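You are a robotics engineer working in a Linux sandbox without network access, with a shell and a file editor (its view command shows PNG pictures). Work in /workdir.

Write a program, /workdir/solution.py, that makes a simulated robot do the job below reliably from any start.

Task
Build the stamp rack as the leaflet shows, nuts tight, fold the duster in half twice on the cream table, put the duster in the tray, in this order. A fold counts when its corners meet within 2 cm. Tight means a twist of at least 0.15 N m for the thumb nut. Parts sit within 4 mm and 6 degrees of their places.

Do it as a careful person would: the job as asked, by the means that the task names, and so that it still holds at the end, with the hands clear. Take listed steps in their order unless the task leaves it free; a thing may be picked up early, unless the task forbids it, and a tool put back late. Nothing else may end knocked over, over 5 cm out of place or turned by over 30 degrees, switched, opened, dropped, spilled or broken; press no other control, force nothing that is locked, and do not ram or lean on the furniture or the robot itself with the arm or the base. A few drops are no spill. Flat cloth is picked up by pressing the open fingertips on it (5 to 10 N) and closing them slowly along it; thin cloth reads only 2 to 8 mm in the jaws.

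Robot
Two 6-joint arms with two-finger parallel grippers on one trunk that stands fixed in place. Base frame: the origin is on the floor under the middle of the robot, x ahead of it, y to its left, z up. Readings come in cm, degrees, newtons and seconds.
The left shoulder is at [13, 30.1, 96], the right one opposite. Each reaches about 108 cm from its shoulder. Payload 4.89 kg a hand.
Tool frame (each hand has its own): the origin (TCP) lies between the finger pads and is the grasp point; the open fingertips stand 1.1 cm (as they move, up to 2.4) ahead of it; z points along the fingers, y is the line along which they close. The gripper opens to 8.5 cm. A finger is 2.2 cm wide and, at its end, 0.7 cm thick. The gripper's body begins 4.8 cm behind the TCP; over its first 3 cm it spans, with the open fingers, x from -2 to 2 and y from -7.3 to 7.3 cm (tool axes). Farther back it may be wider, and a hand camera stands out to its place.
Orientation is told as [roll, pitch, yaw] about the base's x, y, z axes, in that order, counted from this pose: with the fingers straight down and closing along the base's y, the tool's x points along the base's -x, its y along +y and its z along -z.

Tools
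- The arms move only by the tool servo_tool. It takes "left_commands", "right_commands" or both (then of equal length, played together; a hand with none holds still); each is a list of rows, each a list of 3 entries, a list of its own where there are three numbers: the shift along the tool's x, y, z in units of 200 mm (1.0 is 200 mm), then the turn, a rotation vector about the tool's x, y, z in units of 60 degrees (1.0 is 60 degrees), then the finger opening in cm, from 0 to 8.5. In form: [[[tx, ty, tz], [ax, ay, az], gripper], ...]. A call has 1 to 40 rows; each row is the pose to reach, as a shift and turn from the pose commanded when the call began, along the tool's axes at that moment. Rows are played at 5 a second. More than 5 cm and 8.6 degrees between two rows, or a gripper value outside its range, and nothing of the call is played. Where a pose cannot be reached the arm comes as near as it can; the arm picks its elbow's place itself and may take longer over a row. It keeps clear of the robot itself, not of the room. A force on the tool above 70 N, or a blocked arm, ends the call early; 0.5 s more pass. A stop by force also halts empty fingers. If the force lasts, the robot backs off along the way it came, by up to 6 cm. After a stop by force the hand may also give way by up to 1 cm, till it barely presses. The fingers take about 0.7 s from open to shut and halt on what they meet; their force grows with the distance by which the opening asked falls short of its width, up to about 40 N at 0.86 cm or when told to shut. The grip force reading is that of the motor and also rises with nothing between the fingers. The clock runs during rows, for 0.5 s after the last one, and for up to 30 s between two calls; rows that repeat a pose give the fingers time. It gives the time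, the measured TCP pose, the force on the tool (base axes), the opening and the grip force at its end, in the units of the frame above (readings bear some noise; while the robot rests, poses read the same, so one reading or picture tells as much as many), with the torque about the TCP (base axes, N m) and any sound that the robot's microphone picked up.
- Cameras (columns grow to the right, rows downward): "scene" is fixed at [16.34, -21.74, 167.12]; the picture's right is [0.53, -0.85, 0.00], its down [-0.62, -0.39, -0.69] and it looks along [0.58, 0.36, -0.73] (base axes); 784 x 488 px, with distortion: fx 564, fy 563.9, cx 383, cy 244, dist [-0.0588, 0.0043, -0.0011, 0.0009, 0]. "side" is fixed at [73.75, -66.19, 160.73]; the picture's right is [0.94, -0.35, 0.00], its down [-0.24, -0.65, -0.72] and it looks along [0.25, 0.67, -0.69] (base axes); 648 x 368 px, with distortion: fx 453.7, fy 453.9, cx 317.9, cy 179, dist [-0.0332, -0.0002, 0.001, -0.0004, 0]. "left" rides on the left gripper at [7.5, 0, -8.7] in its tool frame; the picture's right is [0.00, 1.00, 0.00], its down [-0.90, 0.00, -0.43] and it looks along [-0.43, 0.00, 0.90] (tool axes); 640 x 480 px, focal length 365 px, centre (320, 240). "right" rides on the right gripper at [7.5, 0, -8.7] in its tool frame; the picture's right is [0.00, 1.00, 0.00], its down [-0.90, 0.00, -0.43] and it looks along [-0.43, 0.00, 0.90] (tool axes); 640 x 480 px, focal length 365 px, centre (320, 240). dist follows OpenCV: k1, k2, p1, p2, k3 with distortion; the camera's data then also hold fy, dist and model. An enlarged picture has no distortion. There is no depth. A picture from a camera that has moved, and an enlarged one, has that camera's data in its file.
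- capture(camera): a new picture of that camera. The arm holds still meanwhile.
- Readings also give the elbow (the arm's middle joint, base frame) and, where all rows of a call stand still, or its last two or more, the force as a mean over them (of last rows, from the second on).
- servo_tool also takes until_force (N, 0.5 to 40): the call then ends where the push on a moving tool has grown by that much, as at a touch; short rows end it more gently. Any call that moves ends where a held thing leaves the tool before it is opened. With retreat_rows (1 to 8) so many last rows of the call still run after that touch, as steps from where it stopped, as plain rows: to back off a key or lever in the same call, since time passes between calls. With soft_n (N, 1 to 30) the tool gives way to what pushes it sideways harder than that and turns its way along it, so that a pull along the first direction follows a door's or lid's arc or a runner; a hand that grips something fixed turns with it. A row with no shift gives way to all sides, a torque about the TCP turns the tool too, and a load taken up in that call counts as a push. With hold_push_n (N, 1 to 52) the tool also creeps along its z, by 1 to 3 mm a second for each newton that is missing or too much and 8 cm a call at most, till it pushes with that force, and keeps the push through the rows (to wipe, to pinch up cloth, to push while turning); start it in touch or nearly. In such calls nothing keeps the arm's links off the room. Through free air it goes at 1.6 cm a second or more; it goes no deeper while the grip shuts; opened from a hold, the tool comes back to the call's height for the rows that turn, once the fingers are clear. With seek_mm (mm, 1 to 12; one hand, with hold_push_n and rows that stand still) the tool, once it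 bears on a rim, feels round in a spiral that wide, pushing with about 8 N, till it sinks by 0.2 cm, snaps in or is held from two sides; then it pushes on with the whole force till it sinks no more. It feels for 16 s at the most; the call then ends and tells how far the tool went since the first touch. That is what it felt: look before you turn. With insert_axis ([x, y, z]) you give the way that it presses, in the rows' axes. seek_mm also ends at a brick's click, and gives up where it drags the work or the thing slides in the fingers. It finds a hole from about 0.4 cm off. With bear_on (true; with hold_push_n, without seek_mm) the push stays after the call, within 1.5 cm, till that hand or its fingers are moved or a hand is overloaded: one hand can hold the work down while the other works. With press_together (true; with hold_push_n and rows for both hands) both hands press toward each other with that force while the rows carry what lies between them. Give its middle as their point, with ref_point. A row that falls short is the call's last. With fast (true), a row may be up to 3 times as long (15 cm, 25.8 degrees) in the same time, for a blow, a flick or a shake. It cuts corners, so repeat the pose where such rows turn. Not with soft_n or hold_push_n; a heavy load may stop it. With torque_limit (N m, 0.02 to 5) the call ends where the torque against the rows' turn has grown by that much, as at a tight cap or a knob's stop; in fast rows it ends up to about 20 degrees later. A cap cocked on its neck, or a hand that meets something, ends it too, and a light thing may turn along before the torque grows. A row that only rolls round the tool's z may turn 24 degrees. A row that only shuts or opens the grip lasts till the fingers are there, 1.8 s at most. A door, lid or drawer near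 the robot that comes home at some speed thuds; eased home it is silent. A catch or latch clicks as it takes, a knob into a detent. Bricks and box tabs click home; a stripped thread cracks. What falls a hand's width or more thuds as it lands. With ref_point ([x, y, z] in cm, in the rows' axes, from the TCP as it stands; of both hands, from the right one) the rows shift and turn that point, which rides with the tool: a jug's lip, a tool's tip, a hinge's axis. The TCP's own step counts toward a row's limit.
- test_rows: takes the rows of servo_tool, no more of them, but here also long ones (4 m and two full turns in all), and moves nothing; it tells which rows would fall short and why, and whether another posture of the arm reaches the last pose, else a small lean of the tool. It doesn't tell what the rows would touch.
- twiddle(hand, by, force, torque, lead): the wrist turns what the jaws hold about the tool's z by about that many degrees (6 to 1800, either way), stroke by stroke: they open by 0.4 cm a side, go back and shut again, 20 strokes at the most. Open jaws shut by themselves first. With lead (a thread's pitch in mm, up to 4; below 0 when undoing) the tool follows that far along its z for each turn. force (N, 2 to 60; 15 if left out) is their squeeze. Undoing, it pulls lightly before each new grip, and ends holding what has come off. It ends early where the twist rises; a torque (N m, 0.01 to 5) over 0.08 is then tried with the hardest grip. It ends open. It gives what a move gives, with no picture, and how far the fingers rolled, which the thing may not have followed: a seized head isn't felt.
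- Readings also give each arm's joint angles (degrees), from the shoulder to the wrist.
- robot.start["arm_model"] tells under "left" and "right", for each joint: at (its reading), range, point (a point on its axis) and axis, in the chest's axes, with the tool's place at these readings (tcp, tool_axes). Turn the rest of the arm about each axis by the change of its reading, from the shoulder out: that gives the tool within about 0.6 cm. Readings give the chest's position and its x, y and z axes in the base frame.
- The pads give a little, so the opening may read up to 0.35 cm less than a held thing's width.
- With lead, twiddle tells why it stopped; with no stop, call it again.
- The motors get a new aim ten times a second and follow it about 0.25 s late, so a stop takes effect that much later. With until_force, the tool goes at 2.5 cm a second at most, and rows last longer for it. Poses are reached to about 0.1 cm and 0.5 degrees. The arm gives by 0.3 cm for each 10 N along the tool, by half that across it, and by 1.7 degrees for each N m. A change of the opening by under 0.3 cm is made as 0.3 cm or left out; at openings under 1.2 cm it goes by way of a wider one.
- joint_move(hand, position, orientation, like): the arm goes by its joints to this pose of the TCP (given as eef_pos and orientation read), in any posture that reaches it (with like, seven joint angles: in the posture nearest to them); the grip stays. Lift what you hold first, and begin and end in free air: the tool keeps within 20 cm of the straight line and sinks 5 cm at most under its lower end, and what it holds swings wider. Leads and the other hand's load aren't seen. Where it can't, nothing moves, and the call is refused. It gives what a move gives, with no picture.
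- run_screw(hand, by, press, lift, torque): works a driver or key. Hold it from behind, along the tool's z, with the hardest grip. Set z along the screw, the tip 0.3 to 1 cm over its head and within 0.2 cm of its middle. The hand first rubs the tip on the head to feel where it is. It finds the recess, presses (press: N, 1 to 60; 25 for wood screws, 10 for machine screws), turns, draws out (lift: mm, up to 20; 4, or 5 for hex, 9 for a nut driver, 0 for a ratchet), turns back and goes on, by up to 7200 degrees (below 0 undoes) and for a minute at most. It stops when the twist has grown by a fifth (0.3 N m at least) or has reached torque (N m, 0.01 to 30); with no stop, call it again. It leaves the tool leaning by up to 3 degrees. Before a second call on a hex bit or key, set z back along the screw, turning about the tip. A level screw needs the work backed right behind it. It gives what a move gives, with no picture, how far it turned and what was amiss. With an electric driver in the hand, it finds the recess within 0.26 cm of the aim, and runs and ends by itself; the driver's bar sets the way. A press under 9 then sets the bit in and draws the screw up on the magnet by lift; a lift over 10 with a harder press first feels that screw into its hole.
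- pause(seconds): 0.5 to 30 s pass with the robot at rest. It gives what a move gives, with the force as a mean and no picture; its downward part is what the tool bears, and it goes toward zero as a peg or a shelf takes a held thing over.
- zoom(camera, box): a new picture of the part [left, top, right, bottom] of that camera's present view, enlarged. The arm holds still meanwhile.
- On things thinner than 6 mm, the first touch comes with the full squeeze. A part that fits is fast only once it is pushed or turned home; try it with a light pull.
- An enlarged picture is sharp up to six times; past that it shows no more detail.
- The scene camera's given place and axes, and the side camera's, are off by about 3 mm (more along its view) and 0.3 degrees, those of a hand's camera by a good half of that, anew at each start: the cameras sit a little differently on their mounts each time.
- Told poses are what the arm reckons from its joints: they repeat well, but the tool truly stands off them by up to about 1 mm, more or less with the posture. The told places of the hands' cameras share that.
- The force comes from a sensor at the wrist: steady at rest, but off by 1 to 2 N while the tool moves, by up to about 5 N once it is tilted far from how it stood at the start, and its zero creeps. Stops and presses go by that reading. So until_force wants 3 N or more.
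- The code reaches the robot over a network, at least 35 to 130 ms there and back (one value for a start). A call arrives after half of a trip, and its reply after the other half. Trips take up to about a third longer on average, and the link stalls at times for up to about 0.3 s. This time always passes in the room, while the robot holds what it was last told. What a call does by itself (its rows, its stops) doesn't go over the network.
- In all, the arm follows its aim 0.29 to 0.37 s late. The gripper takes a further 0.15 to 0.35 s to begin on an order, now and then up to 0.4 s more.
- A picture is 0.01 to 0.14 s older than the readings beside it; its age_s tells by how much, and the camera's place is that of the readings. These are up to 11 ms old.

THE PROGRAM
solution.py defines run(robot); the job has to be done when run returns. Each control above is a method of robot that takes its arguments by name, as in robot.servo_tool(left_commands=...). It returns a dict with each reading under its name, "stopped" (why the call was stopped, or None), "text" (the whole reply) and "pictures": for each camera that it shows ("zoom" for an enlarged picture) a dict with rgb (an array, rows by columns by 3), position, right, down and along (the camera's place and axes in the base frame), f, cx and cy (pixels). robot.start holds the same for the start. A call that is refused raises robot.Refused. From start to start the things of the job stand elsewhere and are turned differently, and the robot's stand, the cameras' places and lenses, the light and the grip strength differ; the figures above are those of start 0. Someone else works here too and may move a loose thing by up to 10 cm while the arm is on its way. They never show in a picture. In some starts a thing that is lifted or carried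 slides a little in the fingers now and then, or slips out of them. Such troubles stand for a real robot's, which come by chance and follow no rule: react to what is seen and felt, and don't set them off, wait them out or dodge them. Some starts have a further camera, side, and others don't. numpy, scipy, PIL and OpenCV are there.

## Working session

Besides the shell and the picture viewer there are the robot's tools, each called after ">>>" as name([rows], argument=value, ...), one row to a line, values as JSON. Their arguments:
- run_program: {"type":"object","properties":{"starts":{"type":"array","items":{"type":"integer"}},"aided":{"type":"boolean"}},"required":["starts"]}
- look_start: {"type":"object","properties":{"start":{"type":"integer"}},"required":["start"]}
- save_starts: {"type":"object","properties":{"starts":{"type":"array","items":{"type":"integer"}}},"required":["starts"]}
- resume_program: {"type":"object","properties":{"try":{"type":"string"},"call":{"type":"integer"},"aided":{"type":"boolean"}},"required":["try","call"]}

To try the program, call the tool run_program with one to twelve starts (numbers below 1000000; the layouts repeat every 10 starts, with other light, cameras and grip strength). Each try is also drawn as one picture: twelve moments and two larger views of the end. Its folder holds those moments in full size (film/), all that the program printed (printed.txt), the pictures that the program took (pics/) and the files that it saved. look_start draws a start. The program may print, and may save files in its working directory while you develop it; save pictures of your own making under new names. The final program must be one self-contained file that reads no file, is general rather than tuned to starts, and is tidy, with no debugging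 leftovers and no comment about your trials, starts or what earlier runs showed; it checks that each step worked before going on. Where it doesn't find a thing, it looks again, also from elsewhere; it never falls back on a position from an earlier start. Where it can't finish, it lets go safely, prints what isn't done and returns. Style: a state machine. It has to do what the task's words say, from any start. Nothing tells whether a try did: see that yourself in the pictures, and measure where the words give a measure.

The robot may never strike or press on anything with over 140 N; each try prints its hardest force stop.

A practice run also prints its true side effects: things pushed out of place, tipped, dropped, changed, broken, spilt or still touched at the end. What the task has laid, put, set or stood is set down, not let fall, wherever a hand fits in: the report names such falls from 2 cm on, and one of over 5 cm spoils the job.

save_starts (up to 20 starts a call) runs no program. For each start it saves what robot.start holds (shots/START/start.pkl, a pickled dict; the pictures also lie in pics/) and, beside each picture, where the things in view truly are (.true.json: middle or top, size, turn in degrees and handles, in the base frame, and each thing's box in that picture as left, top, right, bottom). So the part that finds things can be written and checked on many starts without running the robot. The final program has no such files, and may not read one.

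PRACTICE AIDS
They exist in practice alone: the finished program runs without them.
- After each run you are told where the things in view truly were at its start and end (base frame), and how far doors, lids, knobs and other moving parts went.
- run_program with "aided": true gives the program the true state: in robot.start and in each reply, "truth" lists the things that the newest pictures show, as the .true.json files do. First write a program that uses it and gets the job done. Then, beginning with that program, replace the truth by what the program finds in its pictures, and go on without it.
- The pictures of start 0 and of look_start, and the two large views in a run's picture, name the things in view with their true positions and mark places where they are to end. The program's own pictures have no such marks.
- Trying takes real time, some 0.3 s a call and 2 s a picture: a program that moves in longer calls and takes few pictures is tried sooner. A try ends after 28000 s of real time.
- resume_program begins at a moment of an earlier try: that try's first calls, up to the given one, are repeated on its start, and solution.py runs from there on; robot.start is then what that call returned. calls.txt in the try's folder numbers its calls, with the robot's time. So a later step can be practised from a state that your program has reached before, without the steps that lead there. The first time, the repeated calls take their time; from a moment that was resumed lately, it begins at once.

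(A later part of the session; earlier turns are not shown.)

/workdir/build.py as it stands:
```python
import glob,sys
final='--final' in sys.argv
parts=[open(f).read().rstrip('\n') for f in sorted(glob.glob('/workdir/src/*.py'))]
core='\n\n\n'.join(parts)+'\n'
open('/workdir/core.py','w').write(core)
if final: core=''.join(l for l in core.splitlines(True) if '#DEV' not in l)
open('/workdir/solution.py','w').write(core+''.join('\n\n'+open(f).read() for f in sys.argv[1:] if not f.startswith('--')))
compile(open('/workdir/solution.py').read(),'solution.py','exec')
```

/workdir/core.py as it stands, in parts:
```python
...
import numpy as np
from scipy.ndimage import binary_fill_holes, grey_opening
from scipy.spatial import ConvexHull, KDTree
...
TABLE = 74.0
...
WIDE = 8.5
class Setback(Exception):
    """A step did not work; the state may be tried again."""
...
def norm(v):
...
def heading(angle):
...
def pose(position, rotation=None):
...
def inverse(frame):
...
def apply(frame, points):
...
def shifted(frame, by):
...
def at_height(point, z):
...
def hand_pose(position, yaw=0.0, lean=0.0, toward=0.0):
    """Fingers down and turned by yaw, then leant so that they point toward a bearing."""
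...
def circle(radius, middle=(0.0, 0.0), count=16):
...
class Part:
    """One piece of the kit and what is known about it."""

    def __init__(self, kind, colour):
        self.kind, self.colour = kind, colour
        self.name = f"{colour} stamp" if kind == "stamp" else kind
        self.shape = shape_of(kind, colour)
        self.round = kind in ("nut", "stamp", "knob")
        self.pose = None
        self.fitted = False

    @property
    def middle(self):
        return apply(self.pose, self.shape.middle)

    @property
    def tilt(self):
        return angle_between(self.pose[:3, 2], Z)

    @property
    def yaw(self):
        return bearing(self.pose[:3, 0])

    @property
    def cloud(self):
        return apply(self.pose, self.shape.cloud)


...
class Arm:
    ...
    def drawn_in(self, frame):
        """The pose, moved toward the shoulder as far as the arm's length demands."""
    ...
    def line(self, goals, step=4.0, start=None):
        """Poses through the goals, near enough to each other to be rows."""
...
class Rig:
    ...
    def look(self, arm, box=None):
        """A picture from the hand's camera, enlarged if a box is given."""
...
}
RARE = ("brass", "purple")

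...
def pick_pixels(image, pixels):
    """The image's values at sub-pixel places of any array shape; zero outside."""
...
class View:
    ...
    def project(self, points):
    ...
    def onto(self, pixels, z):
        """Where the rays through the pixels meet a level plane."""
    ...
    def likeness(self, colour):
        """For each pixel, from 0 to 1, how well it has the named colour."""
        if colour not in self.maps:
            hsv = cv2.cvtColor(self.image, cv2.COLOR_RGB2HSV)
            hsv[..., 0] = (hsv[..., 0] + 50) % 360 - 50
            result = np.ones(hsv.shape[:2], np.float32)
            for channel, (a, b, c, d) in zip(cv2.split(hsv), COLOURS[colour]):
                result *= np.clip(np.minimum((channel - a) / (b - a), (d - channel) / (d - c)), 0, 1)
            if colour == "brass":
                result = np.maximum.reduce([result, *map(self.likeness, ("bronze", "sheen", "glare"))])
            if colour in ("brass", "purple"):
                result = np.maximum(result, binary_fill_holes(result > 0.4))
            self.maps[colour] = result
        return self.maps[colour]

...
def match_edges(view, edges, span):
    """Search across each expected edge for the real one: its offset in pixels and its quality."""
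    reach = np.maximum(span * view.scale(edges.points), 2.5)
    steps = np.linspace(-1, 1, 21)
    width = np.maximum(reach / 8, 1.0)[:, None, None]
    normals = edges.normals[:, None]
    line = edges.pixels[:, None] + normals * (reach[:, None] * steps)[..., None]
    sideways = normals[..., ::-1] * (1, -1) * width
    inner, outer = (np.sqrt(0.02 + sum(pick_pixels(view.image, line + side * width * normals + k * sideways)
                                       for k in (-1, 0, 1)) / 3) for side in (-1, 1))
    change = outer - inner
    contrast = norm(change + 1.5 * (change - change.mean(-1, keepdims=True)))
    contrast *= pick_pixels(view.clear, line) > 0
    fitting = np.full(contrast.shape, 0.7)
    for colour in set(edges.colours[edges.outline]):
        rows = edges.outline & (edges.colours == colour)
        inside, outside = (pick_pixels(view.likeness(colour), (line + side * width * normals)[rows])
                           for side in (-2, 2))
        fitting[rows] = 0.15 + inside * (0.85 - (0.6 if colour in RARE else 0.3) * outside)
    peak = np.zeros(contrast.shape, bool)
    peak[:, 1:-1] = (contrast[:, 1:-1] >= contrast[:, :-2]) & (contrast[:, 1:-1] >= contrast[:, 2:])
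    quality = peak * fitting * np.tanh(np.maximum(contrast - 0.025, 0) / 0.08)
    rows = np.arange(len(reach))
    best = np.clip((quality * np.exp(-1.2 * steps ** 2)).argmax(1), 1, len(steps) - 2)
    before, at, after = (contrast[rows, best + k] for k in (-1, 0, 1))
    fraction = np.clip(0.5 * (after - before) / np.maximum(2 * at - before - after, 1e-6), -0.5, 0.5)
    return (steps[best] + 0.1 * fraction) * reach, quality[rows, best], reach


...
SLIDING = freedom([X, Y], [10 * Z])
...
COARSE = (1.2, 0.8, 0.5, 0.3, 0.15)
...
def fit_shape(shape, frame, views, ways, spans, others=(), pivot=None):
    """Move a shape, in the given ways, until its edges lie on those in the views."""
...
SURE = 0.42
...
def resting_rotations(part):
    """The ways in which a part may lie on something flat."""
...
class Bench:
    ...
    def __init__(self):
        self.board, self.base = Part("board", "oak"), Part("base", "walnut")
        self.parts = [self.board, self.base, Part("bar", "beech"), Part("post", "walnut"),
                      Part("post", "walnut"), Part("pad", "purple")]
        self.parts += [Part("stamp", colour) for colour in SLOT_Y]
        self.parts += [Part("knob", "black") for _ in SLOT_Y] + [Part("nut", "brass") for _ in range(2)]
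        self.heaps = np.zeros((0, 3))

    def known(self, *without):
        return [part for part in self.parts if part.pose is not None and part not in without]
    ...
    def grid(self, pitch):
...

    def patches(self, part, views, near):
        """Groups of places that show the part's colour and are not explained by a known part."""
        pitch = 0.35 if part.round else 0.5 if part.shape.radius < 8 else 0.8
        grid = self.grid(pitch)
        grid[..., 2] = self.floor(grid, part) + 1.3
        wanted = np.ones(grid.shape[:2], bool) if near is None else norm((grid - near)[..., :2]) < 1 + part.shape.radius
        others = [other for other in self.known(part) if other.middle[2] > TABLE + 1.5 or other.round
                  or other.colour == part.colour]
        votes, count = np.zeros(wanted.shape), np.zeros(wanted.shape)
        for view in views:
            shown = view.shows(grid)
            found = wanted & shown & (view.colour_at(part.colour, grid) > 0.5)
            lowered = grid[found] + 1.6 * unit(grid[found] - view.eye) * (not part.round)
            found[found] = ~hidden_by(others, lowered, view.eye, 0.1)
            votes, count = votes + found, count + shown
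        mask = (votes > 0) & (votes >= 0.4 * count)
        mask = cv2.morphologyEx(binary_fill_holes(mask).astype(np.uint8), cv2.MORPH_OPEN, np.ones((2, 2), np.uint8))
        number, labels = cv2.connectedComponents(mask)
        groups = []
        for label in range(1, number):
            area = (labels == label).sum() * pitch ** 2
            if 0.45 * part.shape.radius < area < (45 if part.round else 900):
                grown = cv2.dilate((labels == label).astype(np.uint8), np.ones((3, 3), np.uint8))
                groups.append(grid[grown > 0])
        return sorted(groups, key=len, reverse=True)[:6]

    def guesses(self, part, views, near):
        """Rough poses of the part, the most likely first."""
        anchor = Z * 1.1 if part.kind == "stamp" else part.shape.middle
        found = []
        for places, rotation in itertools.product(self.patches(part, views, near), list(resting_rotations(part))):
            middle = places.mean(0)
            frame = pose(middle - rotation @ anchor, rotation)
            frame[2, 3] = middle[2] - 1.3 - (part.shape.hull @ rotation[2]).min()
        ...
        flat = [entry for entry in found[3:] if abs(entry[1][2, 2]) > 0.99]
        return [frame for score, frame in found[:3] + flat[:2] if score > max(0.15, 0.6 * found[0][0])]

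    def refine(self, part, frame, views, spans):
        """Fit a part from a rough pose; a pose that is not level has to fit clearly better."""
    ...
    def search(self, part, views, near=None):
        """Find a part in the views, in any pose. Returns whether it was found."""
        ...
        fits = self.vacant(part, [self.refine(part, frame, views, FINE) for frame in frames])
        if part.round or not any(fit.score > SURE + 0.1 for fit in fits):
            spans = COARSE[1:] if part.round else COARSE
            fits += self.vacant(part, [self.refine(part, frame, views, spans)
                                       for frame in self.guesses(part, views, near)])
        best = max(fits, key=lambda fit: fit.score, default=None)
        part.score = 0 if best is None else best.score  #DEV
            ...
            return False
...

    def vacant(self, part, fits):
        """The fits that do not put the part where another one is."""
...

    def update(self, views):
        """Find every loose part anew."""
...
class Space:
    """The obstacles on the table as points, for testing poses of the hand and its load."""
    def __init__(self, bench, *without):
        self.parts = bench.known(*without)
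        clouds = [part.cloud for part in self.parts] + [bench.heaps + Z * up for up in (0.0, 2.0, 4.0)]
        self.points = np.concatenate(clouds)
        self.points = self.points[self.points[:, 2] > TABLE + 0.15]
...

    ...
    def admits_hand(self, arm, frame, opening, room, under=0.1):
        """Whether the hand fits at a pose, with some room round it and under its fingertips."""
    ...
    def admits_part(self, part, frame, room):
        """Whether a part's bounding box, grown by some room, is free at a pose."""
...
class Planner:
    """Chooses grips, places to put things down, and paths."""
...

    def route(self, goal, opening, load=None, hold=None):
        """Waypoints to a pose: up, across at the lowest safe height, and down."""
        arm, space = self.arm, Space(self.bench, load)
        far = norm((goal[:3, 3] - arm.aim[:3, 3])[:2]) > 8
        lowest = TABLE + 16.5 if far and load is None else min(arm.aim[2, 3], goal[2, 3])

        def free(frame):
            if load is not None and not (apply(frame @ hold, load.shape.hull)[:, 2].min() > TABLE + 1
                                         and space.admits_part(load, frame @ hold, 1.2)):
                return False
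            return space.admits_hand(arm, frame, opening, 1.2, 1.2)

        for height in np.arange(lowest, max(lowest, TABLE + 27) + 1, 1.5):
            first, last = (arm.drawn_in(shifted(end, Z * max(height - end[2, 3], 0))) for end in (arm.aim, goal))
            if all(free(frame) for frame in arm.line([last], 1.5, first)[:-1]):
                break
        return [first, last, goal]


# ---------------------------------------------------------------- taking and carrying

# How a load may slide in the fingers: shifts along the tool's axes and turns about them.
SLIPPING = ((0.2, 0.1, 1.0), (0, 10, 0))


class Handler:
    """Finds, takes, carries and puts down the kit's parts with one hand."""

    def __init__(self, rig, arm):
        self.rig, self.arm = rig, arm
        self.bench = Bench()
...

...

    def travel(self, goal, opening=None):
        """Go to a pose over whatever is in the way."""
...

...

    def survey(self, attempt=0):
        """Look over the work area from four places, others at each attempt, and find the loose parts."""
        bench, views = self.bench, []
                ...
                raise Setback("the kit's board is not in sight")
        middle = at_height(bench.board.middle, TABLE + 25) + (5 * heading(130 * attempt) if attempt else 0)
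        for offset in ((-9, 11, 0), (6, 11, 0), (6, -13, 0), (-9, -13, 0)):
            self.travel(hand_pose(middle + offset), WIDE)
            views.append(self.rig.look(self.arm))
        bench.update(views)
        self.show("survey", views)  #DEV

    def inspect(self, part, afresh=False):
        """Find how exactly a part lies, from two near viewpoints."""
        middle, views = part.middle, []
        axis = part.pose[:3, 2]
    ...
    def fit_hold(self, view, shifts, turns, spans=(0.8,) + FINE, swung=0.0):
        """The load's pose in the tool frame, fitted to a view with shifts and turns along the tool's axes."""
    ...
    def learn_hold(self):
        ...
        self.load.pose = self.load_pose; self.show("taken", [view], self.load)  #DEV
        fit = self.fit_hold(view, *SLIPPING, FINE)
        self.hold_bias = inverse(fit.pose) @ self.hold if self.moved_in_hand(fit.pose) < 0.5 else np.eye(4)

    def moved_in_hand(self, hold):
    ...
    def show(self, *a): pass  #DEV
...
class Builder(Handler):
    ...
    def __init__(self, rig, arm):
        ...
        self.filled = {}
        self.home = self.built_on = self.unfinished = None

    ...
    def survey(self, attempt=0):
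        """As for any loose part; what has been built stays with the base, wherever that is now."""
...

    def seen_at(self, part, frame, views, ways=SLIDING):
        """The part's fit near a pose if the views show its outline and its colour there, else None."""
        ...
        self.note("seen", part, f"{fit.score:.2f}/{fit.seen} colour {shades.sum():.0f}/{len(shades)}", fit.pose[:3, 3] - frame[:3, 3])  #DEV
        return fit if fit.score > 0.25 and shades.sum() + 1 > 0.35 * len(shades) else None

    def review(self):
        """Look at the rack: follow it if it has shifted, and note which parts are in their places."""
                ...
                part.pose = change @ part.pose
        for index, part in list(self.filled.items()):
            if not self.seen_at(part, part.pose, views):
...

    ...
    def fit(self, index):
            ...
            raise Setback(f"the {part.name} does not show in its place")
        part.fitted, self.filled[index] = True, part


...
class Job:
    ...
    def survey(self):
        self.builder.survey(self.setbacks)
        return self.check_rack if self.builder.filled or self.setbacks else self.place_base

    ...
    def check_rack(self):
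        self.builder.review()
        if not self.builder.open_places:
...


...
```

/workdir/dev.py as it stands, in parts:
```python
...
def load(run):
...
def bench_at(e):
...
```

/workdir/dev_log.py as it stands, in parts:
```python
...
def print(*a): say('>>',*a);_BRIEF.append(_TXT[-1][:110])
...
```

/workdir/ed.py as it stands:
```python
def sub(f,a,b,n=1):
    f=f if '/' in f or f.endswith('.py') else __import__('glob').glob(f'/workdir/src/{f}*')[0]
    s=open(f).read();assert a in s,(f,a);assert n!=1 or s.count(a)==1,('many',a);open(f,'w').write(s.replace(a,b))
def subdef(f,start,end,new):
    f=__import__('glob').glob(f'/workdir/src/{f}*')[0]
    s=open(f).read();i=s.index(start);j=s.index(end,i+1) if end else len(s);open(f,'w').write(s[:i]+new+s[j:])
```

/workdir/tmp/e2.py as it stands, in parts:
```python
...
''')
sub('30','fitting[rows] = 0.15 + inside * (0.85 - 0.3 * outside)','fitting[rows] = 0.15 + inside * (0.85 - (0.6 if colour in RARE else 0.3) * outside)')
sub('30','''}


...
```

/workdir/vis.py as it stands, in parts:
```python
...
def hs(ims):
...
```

View /workdir/tmp/a.png

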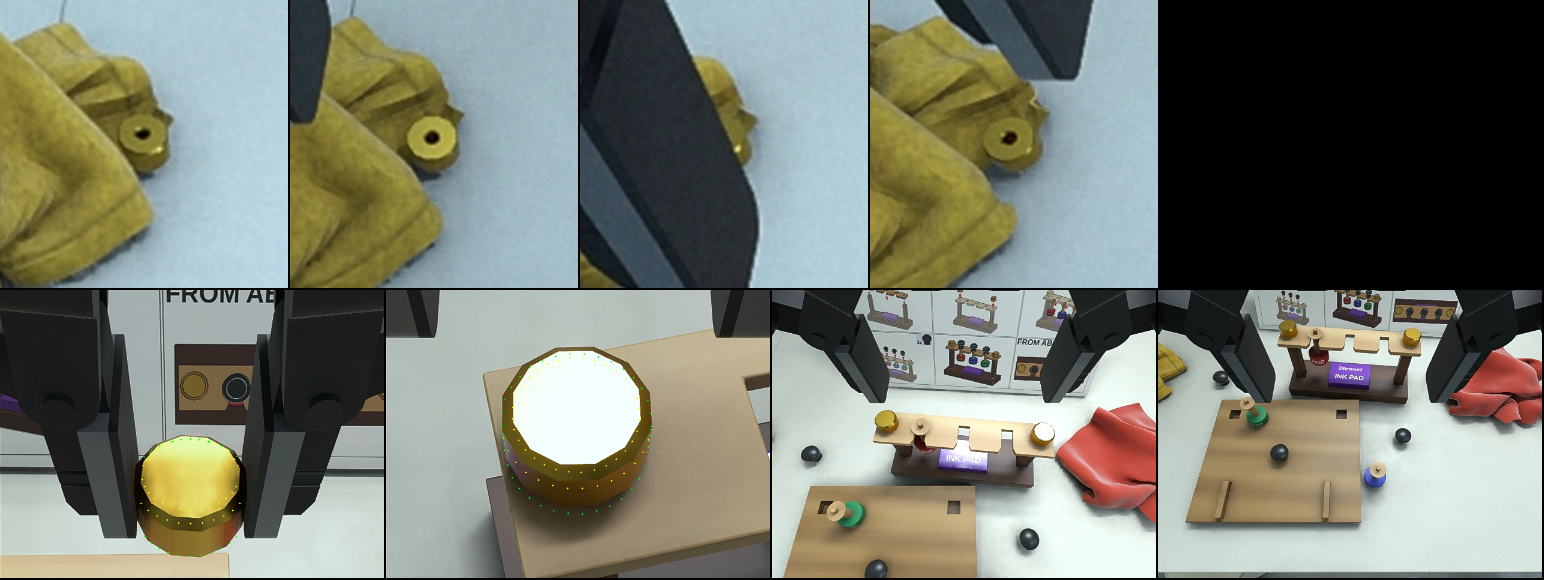

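```bash
cd /workdir && export PYTHONPATH=$PYTHONPATH:/workdir && cat > tmp/e4.py <<'EOF'
from ed import *
sub('70','return fit if fit.score > 0.25 and shades.sum() + 1 > 0.35 * len(shades) else None','return fit if fit.score > (0.2 if shades.sum() > 0.15 * len(shades) else 0.45) else None')
subdef('70','    def survey(self','    def seen_at','')
sub('70','self.home = self.built_on = self.unfinished','self.home = self.unfinished')
subdef('70','    def review(self)','        for index, part in list(','''    def follow_rack(self, views):
        """Move what has been built to where the views show it, by its bar or else by its base."""
        bench, base = self.bench, self.bench.base
        anchor = next((part for part in self.filled.values() if part.kind == "bar"), base)
        fit = fit_shape(anchor.shape, anchor.pose, views, SLIDING, COARSE[1:], bench.known(anchor))
        change, before = fit.pose @ inverse(anchor.pose), base.pose
        if fit.score < SURE:
            if not bench.search(base, views):
                raise Setback("the rack is not in sight")
            change, base.pose = base.pose @ inverse(before), before
        for part in [base, *self.filled.values()]:
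            part.pose = change @ part.pose

    def review(self, attempt=0):
        """Look at the rack: follow it if it has shifted, and note which parts are in their places."""
        views = []
        for y in (3.5, -3.5):
            self.travel(hand_pose(apply(self.bench.base.pose, (-8 - attempt, y, 23 + 2 * attempt))), WIDE)
            views.append(self.rig.look(self.arm))
        self.follow_rack(views)
''')
sub('70','''        part.fitted, self.filled[index] = True, part
''','''        part.fitted = self.bench.base.fitted = True
        self.filled[index] = part
''')
sub('90','self.builder.survey(self.setbacks)','self.builder.survey(max(self.setbacks - 1, 0))')
sub('90','self.builder.review()','self.builder.review(max(self.setbacks - 1, 0))')
sub('60','''# How a load may slide in the fingers: shifts along the tool's axes and turns about them.
SLIPPING = ((0.2, 0.1, 1.0), (0, 10, 0))


''','')
sub('60','*SLIPPING','*self.slipping',0)
sub('60','''    def travel(self''','''    @property
    def slipping(self):
        """How the load may slide in the fingers: shifts along the tool's axes and turns about them."""
        return (0.2, 0.1, 1.0), (0, 10 if self.load.shape.radius > 2.5 else 1, 0)

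    def travel(self''')
sub('60','''            fit = max((self.fit_hold(view, *self.slipping, COARSE, swung) for swung in range(-60, 61, 10)),
                      key=lambda fit: fit.score)
''','''            angles = np.arange(-6, 7) * self.slipping[1][1]
            fit = max((self.fit_hold(view, *self.slipping, COARSE, angle) for angle in angles),
                      key=lambda fit: fit.score - 0.01 * self.moved_in_hand(fit.pose))
''')
# scores do not depend on a rare colour being absent behind the part
sub('30','''    fitting = np.full(contrast.shape, 0.7)
''','''    fitting, likely = np.full(contrast.shape, 0.7), np.tile(np.exp(-1.2 * steps ** 2), (len(reach), 1))
''')
sub('30','''        fitting[rows] = 0.15 + inside * (0.85 - (0.6 if colour in RARE else 0.3) * outside)
''','''        fitting[rows] = 0.15 + inside * (0.85 - 0.3 * outside)
        likely[rows] *= 1 - 0.45 * outside * (colour in SHINY)
''')
sub('30','(quality * np.exp(-1.2 * steps ** 2)).argmax(1)','(quality * likely).argmax(1)')
sub('30','RARE = (','SHINY = (')
sub('30','if colour in ("brass", "purple"):','if colour in SHINY:')
sub('40','''            if 0.45 * part.shape.radius < area < (45 if part.round else 900):
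                grown = cv2.dilate((labels == label).astype(np.uint8), np.ones((3, 3), np.uint8))
                groups.append(grid[grown > 0])
        return sorted(groups, key=len, reverse=True)[:6]
''','''            if 0.45 * part.shape.radius < area and (area > (45 if part.round else 900)) == large:
                grown = cv2.dilate((labels == label).astype(np.uint8), np.ones((3, 3), np.uint8))
                groups.append(grid[grown > 0])
        groups = sorted(groups, key=len, reverse=True)[:6]
        if not large:
            return groups
        tiles = [np.unique(group[:, :2] // 4, axis=0, return_inverse=True)[1].ravel() for group in groups]
        return [group[tile == k] for group, tile in zip(groups, tiles) for k in range(tile.max() + 1)]
''')
sub('40','''    def patches(self, part, views, near):
        """Groups of places that show the part's colour and are not explained by a known part."""''','''    def patches(self, part, views, near, large):
        """Groups of places that show the part's colour and are not explained by a known part.

        Large ones, cut into tiles, are things of the same colour against which the part may lie.
        """''')
sub('40','def guesses(self, part, views, near):','def guesses(self, part, views, near, large):')
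sub('40','''        for places, rotation in itertools.product(self.patches(part, views, near), list(resting_rotations(part))):''','''        for places, rotation in itertools.product(self.patches(part, views, near, large), resting_rotations(part)):''')
sub('40','found[:3] + flat[:2]','found[:3 + 3 * large] + flat[:2 + 3 * large]')
sub('40','''        if part.round or not any(fit.score > SURE + 0.1 for fit in fits):
            spans = COARSE[1:] if part.round else COARSE
            fits += self.vacant(part, [self.refine(part, frame, views, spans)
                                       for frame in self.guesses(part, views, near)])
''','''        for large in (False, True) if part.round else (False,):
            if (part.round and not large) or not any(fit.score > SURE + 0.1 * (not large) for fit in fits):
                fits += self.vacant(part, [self.refine(part, frame, views, COARSE[part.round:])
                                           for frame in self.guesses(part, views, near, large)])
''')
subdef('50','    def route(self',None,'''    def route(self, goal, opening, load=None, hold=None):
        """Waypoints to a pose over what is in the way. A load is lifted no earlier and no higher than it must be."""
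        arm, space = self.arm, Space(self.bench, load)
        far = norm((goal[:3, 3] - arm.aim[:3, 3])[:2]) > 8
        lowest = TABLE + 16.5 if far and load is None else min(arm.aim[2, 3], goal[2, 3])
        ladder = np.arange(lowest, max(lowest, TABLE + 27) + 1, 1.5)

        def raised(frame, height):
            return arm.drawn_in(shifted(frame, Z * max(height - frame[2, 3], 0)))

        def free(frame):
            if load is not None and not (apply(frame @ hold, load.shape.hull)[:, 2].min() > TABLE + 1
                                         and space.admits_part(load, frame @ hold, 1.2)):
                return False
            return space.admits_hand(arm, frame, opening, 1.2, 1.2)

        if load is not None and load.round and far:
            way = [pose(at_height(frame[:3, 3], lowest), frame[:3, :3]) for frame in [arm.aim] + arm.line([goal], 1.5)]
            needs = [next((height for height in ladder if free(raised(frame, height))), ladder[-1]) for frame in way]
            needs = np.maximum(needs, [arm.aim[2, 3]] + [0] * (len(way) - 2) + [goal[2, 3]])
            needs = maximum_filter1d(needs, 3)
            needs = np.minimum(np.maximum.accumulate(needs), np.maximum.accumulate(needs[::-1])[::-1])
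            bends = np.flatnonzero(np.diff(needs, 2)) + 1
            return [raised(way[k], needs[k]) for k in (0, *bends, -1)] + [goal]
        for height in ladder:
            first, last = raised(arm.aim, height), raised(goal, height)
            if all(free(frame) for frame in arm.line([last], 1.5, first)[:-1]):
                break
        return [first, last, goal]
''')
sub('00','grey_opening','grey_opening, maximum_filter1d')
EOF
python3 tmp/e4.py && python3 build.py && python3 - <<'EOF'
from dev import *
L=load('012_start45')
for n in (42,44,46):
    b,views,_=bench_at(L[n]);p=[p for p in b.parts if p.pose is None][0];t=time.time();ok=b.search(p,views);print(ok,p.score,ok and (p.middle,p.tilt),time.time()-t)
    fs=[b.refine(p,f,views,COARSE[1:]) for f in b.guesses(p,views,None,True)];print([(round(f.score,2),f.pose[:2,3].round().tolist()) for f in fs])
e=load('012_start40');n=[i for i,x in enumerate(e) if x['label']=='taken']
for i in n[4:]:
    b,(v,),p=bench_at(e[i]);b2,(v2,),_=bench_at(e[i+1]);LEFT.aim=shifted(v.tool,3*Z);t=time.time()
    print(p.name,[f[:3,3].round(1).tolist() for f in Planner(b,LEFT).route(v2.tool,2.5,p,inverse(v.tool)@p.pose)],round(time.time()-t,2))
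EOF
python3 tmp/b1.py nut,pad
```

```text
True 0.6292319965976597 (array([91.2 , 73.47, 74.7 ]), 180.0) 0.5931074619293213
[(np.float64(0.58), [91.0, 74.0]), (np.float64(0.49), [91.0, 72.0]), (np.float64(0.43), [95.0, 75.0]), (np.float64(0.59), [91.0, 73.0]), (np.float64(0.53), [92.0, 73.0]), (np.float64(0.42), [94.0, 75.0]), (np.float64(0.63), [91.0, 73.0]), (np.float64(0.43), [93.0, 74.0]), (np.float64(0.27), [84.0, 77.0]), (np.float64(0.44), [87.0, 74.0]), (np.float64(0.31), [95.0, 76.0])]
True 0.5450919641714481 (array([90.77, 73.22, 75.19]), 88.08811713427957) 0.4648573398590088
[(np.float64(0.4), [91.0, 72.0]), (np.float64(0.48), [93.0, 74.0]), (np.float64(0.35), [94.0, 74.0]), (np.float64(0.55), [91.0, 73.0]), (np.float64(0.36), [95.0, 75.0]), (np.float64(0.46), [91.0, 74.0]), (np.float64(0.53), [91.0, 73.0]), (np.float64(0.46), [84.0, 78.0]), (np.float64(0.36), [87.0, 74.0]), (np.float64(0.45), [84.0, 78.0]), (np.float64(0.3), [93.0, 77.0])]
True 0.5736833792024133 (array([91.19, 73.49, 74.7 ]), 180.0) 0.5681807994842529
[(np.float64(0.52), [92.0, 73.0]), (np.float64(0.46), [91.0, 72.0]), (np.float64(0.51), [91.0, 74.0]), (np.float64(0.52), [90.0, 73.0]), (np.float64(0.53), [91.0, 73.0]), (np.float64(0.4), [87.0, 74.0]), (np.float64(0.4), [87.0, 74.0]), (np.float64(0.57), [91.0, 73.0]), (np.float64(0.37), [93.0, 74.0]), (np.float64(0.29), [84.0, 78.0]), (np.float64(0.21), [97.0, 78.0])]
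nut [[62.2, 51.2, 81.2], [68.4, 48.7, 81.2], [70.9, 47.7, 84.2], [83.2, 42.5, 84.2], [84.5, 42.0, 85.7], [85.7, 41.5, 90.2], [88.2, 40.5, 90.2], [89.4, 39.9, 92.4], [90.6, 39.4, 92.4], [90.6, 39.4, 92.4]] 0.02
nut [[83.6, 73.5, 79.7], [85.5, 69.1, 79.7], [86.0, 68.0, 81.2], [86.5, 66.9, 84.2], [86.9, 65.8, 85.7], [87.4, 64.7, 85.7], [87.9, 63.6, 88.7], [88.3, 62.5, 90.2], [89.7, 59.2, 90.2], [90.2, 58.1, 92.5], [90.7, 57.0, 92.5], [90.7, 57.0, 92.5]] 0.02
red stamp [[80.5, 60.0, 85.3], [81.8, 58.1, 85.3], [82.5, 57.1, 86.8], [83.1, 56.2, 86.8], [83.8, 55.2, 88.3], [84.4, 54.2, 90.1], [85.1, 53.2, 90.1], [85.1, 53.2, 90.1]] 0.01
('nut', 'fitted') 68 med 0.08 p90 0.10 bad 1 score min 0.45 med 0.74 ['37:44']
('nut', 'hover') 116 med 0.06 p90 0.09 bad 0 score min 0.73 med 0.78 []
('nut', 'taken') 112 med 0.06 p90 0.11 bad 0 score min 0.60 med 0.79 []
('pad', 'fitted') 36 med 0.11 p90 0.16 bad 0 score min 0.86 med 0.92 []
('pad', 'hover') 44 med 0.09 p90 0.15 bad 0 score min 0.79 med 0.83 []
('pad', 'taken') 36 med 0.07 p90 0.14 bad 0 score min 0.74 med 0.80 []
```

```bash
cd /workdir && export PYTHONPATH=$PYTHONPATH:/workdir && cat > tmp/e5.py <<'EOF'
from ed import *
subdef('40','        for large in (False, True)','        best = max(fits','''        if part.round or not any(fit.score > SURE + 0.1 for fit in fits):
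            fits += self.trials(part, views, near, large=False)
        if part.round and self.thorough and not any(fit.score > SURE + 0.1 for fit in fits):
            fits += [fit for fit in self.trials(part, views, near, large=True) if fit.score > SURE + 0.1]
''')
sub('40','''    def vacant(self''','''    def trials(self, part, views, near, large):
        return self.vacant(part, [self.refine(part, frame, views, COARSE[part.round:])
                                  for frame in self.guesses(part, views, near, large)])

    def vacant(self''')
sub('40','''        self.heaps = np.zeros((0, 3))
''','''        self.heaps = np.zeros((0, 3))
        self.thorough = False
''')
sub('50','''        clouds = [part.cloud for part in self.parts] + [bench.heaps + Z * up for up in (0.0, 2.0, 4.0)]
''','''        heaps = bench.heaps
        for part in filter(lambda part: part and part.round and part.pose is not None, without):
            heaps = heaps[norm(heaps - part.middle) > part.shape.radius + 3.5]
        clouds = [part.cloud for part in self.parts] + [heaps + Z * up for up in (-1.0, 0.5, 2.0)]
''')
subdef('60','        middle = at_height(bench.board.middle','        self.show("survey"','''        middle = at_height(bench.board.middle, TABLE + 25) + (5 * heading(130 * attempt) if attempt else 0)
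        bench.thorough = attempt > 1
        for lookouts in (NEAR_LOOKOUTS, FAR_LOOKOUTS):
            for offset in lookouts:
                self.travel(hand_pose(middle + offset), WIDE)
                views.append(self.rig.look(self.arm))
            bench.update(views)
            if len(bench.known()) == len(bench.parts):
                break
''')
sub('60','class Handler:','''# Where the hand goes to look over the table, from above the middle of the board.
NEAR_LOOKOUTS = ((-9, 11, 0), (6, 11, 0), (6, -13, 0), (-9, -13, 0))
FAR_LOOKOUTS = ((-6, -32, 0), (16, -32, 0), (22, -12, -2), (20, 10, -2))


class Handler:''')
sub('60','"""Look over the work area from four places, others at each attempt, and find the loose parts."""','"""Look over the work area, from other places at each attempt, and find the loose parts."""')
EOF
python3 tmp/e5.py && python3 build.py && python3 - <<'EOF'
from dev import *
ims=[]
for r in (33,34,35,36,39):
    e=load(f'011_start{r}')[-1];b,views,_=bench_at(e);t=[t for t in e['truth'] if t['name']=='duster'][0]
    if r==33: print(t)
    v=views[1];c=np.array(t['centre']);g=np.stack(np.meshgrid(np.arange(15,-15,-.1),np.arange(15,-15,-.1),indexing='ij'),-1)
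    P=np.concatenate([g+c[:2],np.full((300,300,1),75.)],-1);im=np.ascontiguousarray(pick_pixels(v.rgb,v.project(P))[...,::-1])
    for k,q in enumerate(t['own_corners']):
        q=v.onto(v.project(q),75.);cv2.circle(im,(int((15-(q[1]-c[1]))*10),int((15-(q[0]-c[0]))*10)),3,(0,255,0),-1)
    ims.append(im)
cv2.imwrite('tmp/a.png',hs(ims))
EOF
ls runs/005_start0/film runs/006_start2/film runs/004_start0/film | head -30 | tr '\n' ' '
```

```text
{'name': 'duster', 'centre': [92.5, 12.8, 75.7], 'corners': [[86.8, 20.9, 75.0], [86.7, 2.6, 75.3], [104.7, 8.1, 74.5], [94.5, 25.0, 74.9]], 'top_z': 79.4, 'own_corners': [[87.4, 2.7, 74.1], [84.5, 14.2, 76.2], [95.0, 18.3, 74.1], [104.7, 8.1, 74.5]], 'lies_open': 0.36}
runs/004_start0/film: 00_0s.png 01_7s.png 02_7s.png 03_19s.png 04_19s.png 05_25s.png 06_25s.png 07_28s.png 08_28s.png 09_36s.png 10_36s.png 11_41s.png  runs/005_start0/film: 00_0s.png 01_6s.png 02_6s.png 03_18s.png 04_18s.png 05_24s.png 06_24s.png 07_27s.png 08_27s.png 09_35s.png 10_35s.png 11_40s.png  runs/006_start2/film: 00_0s.png 
```

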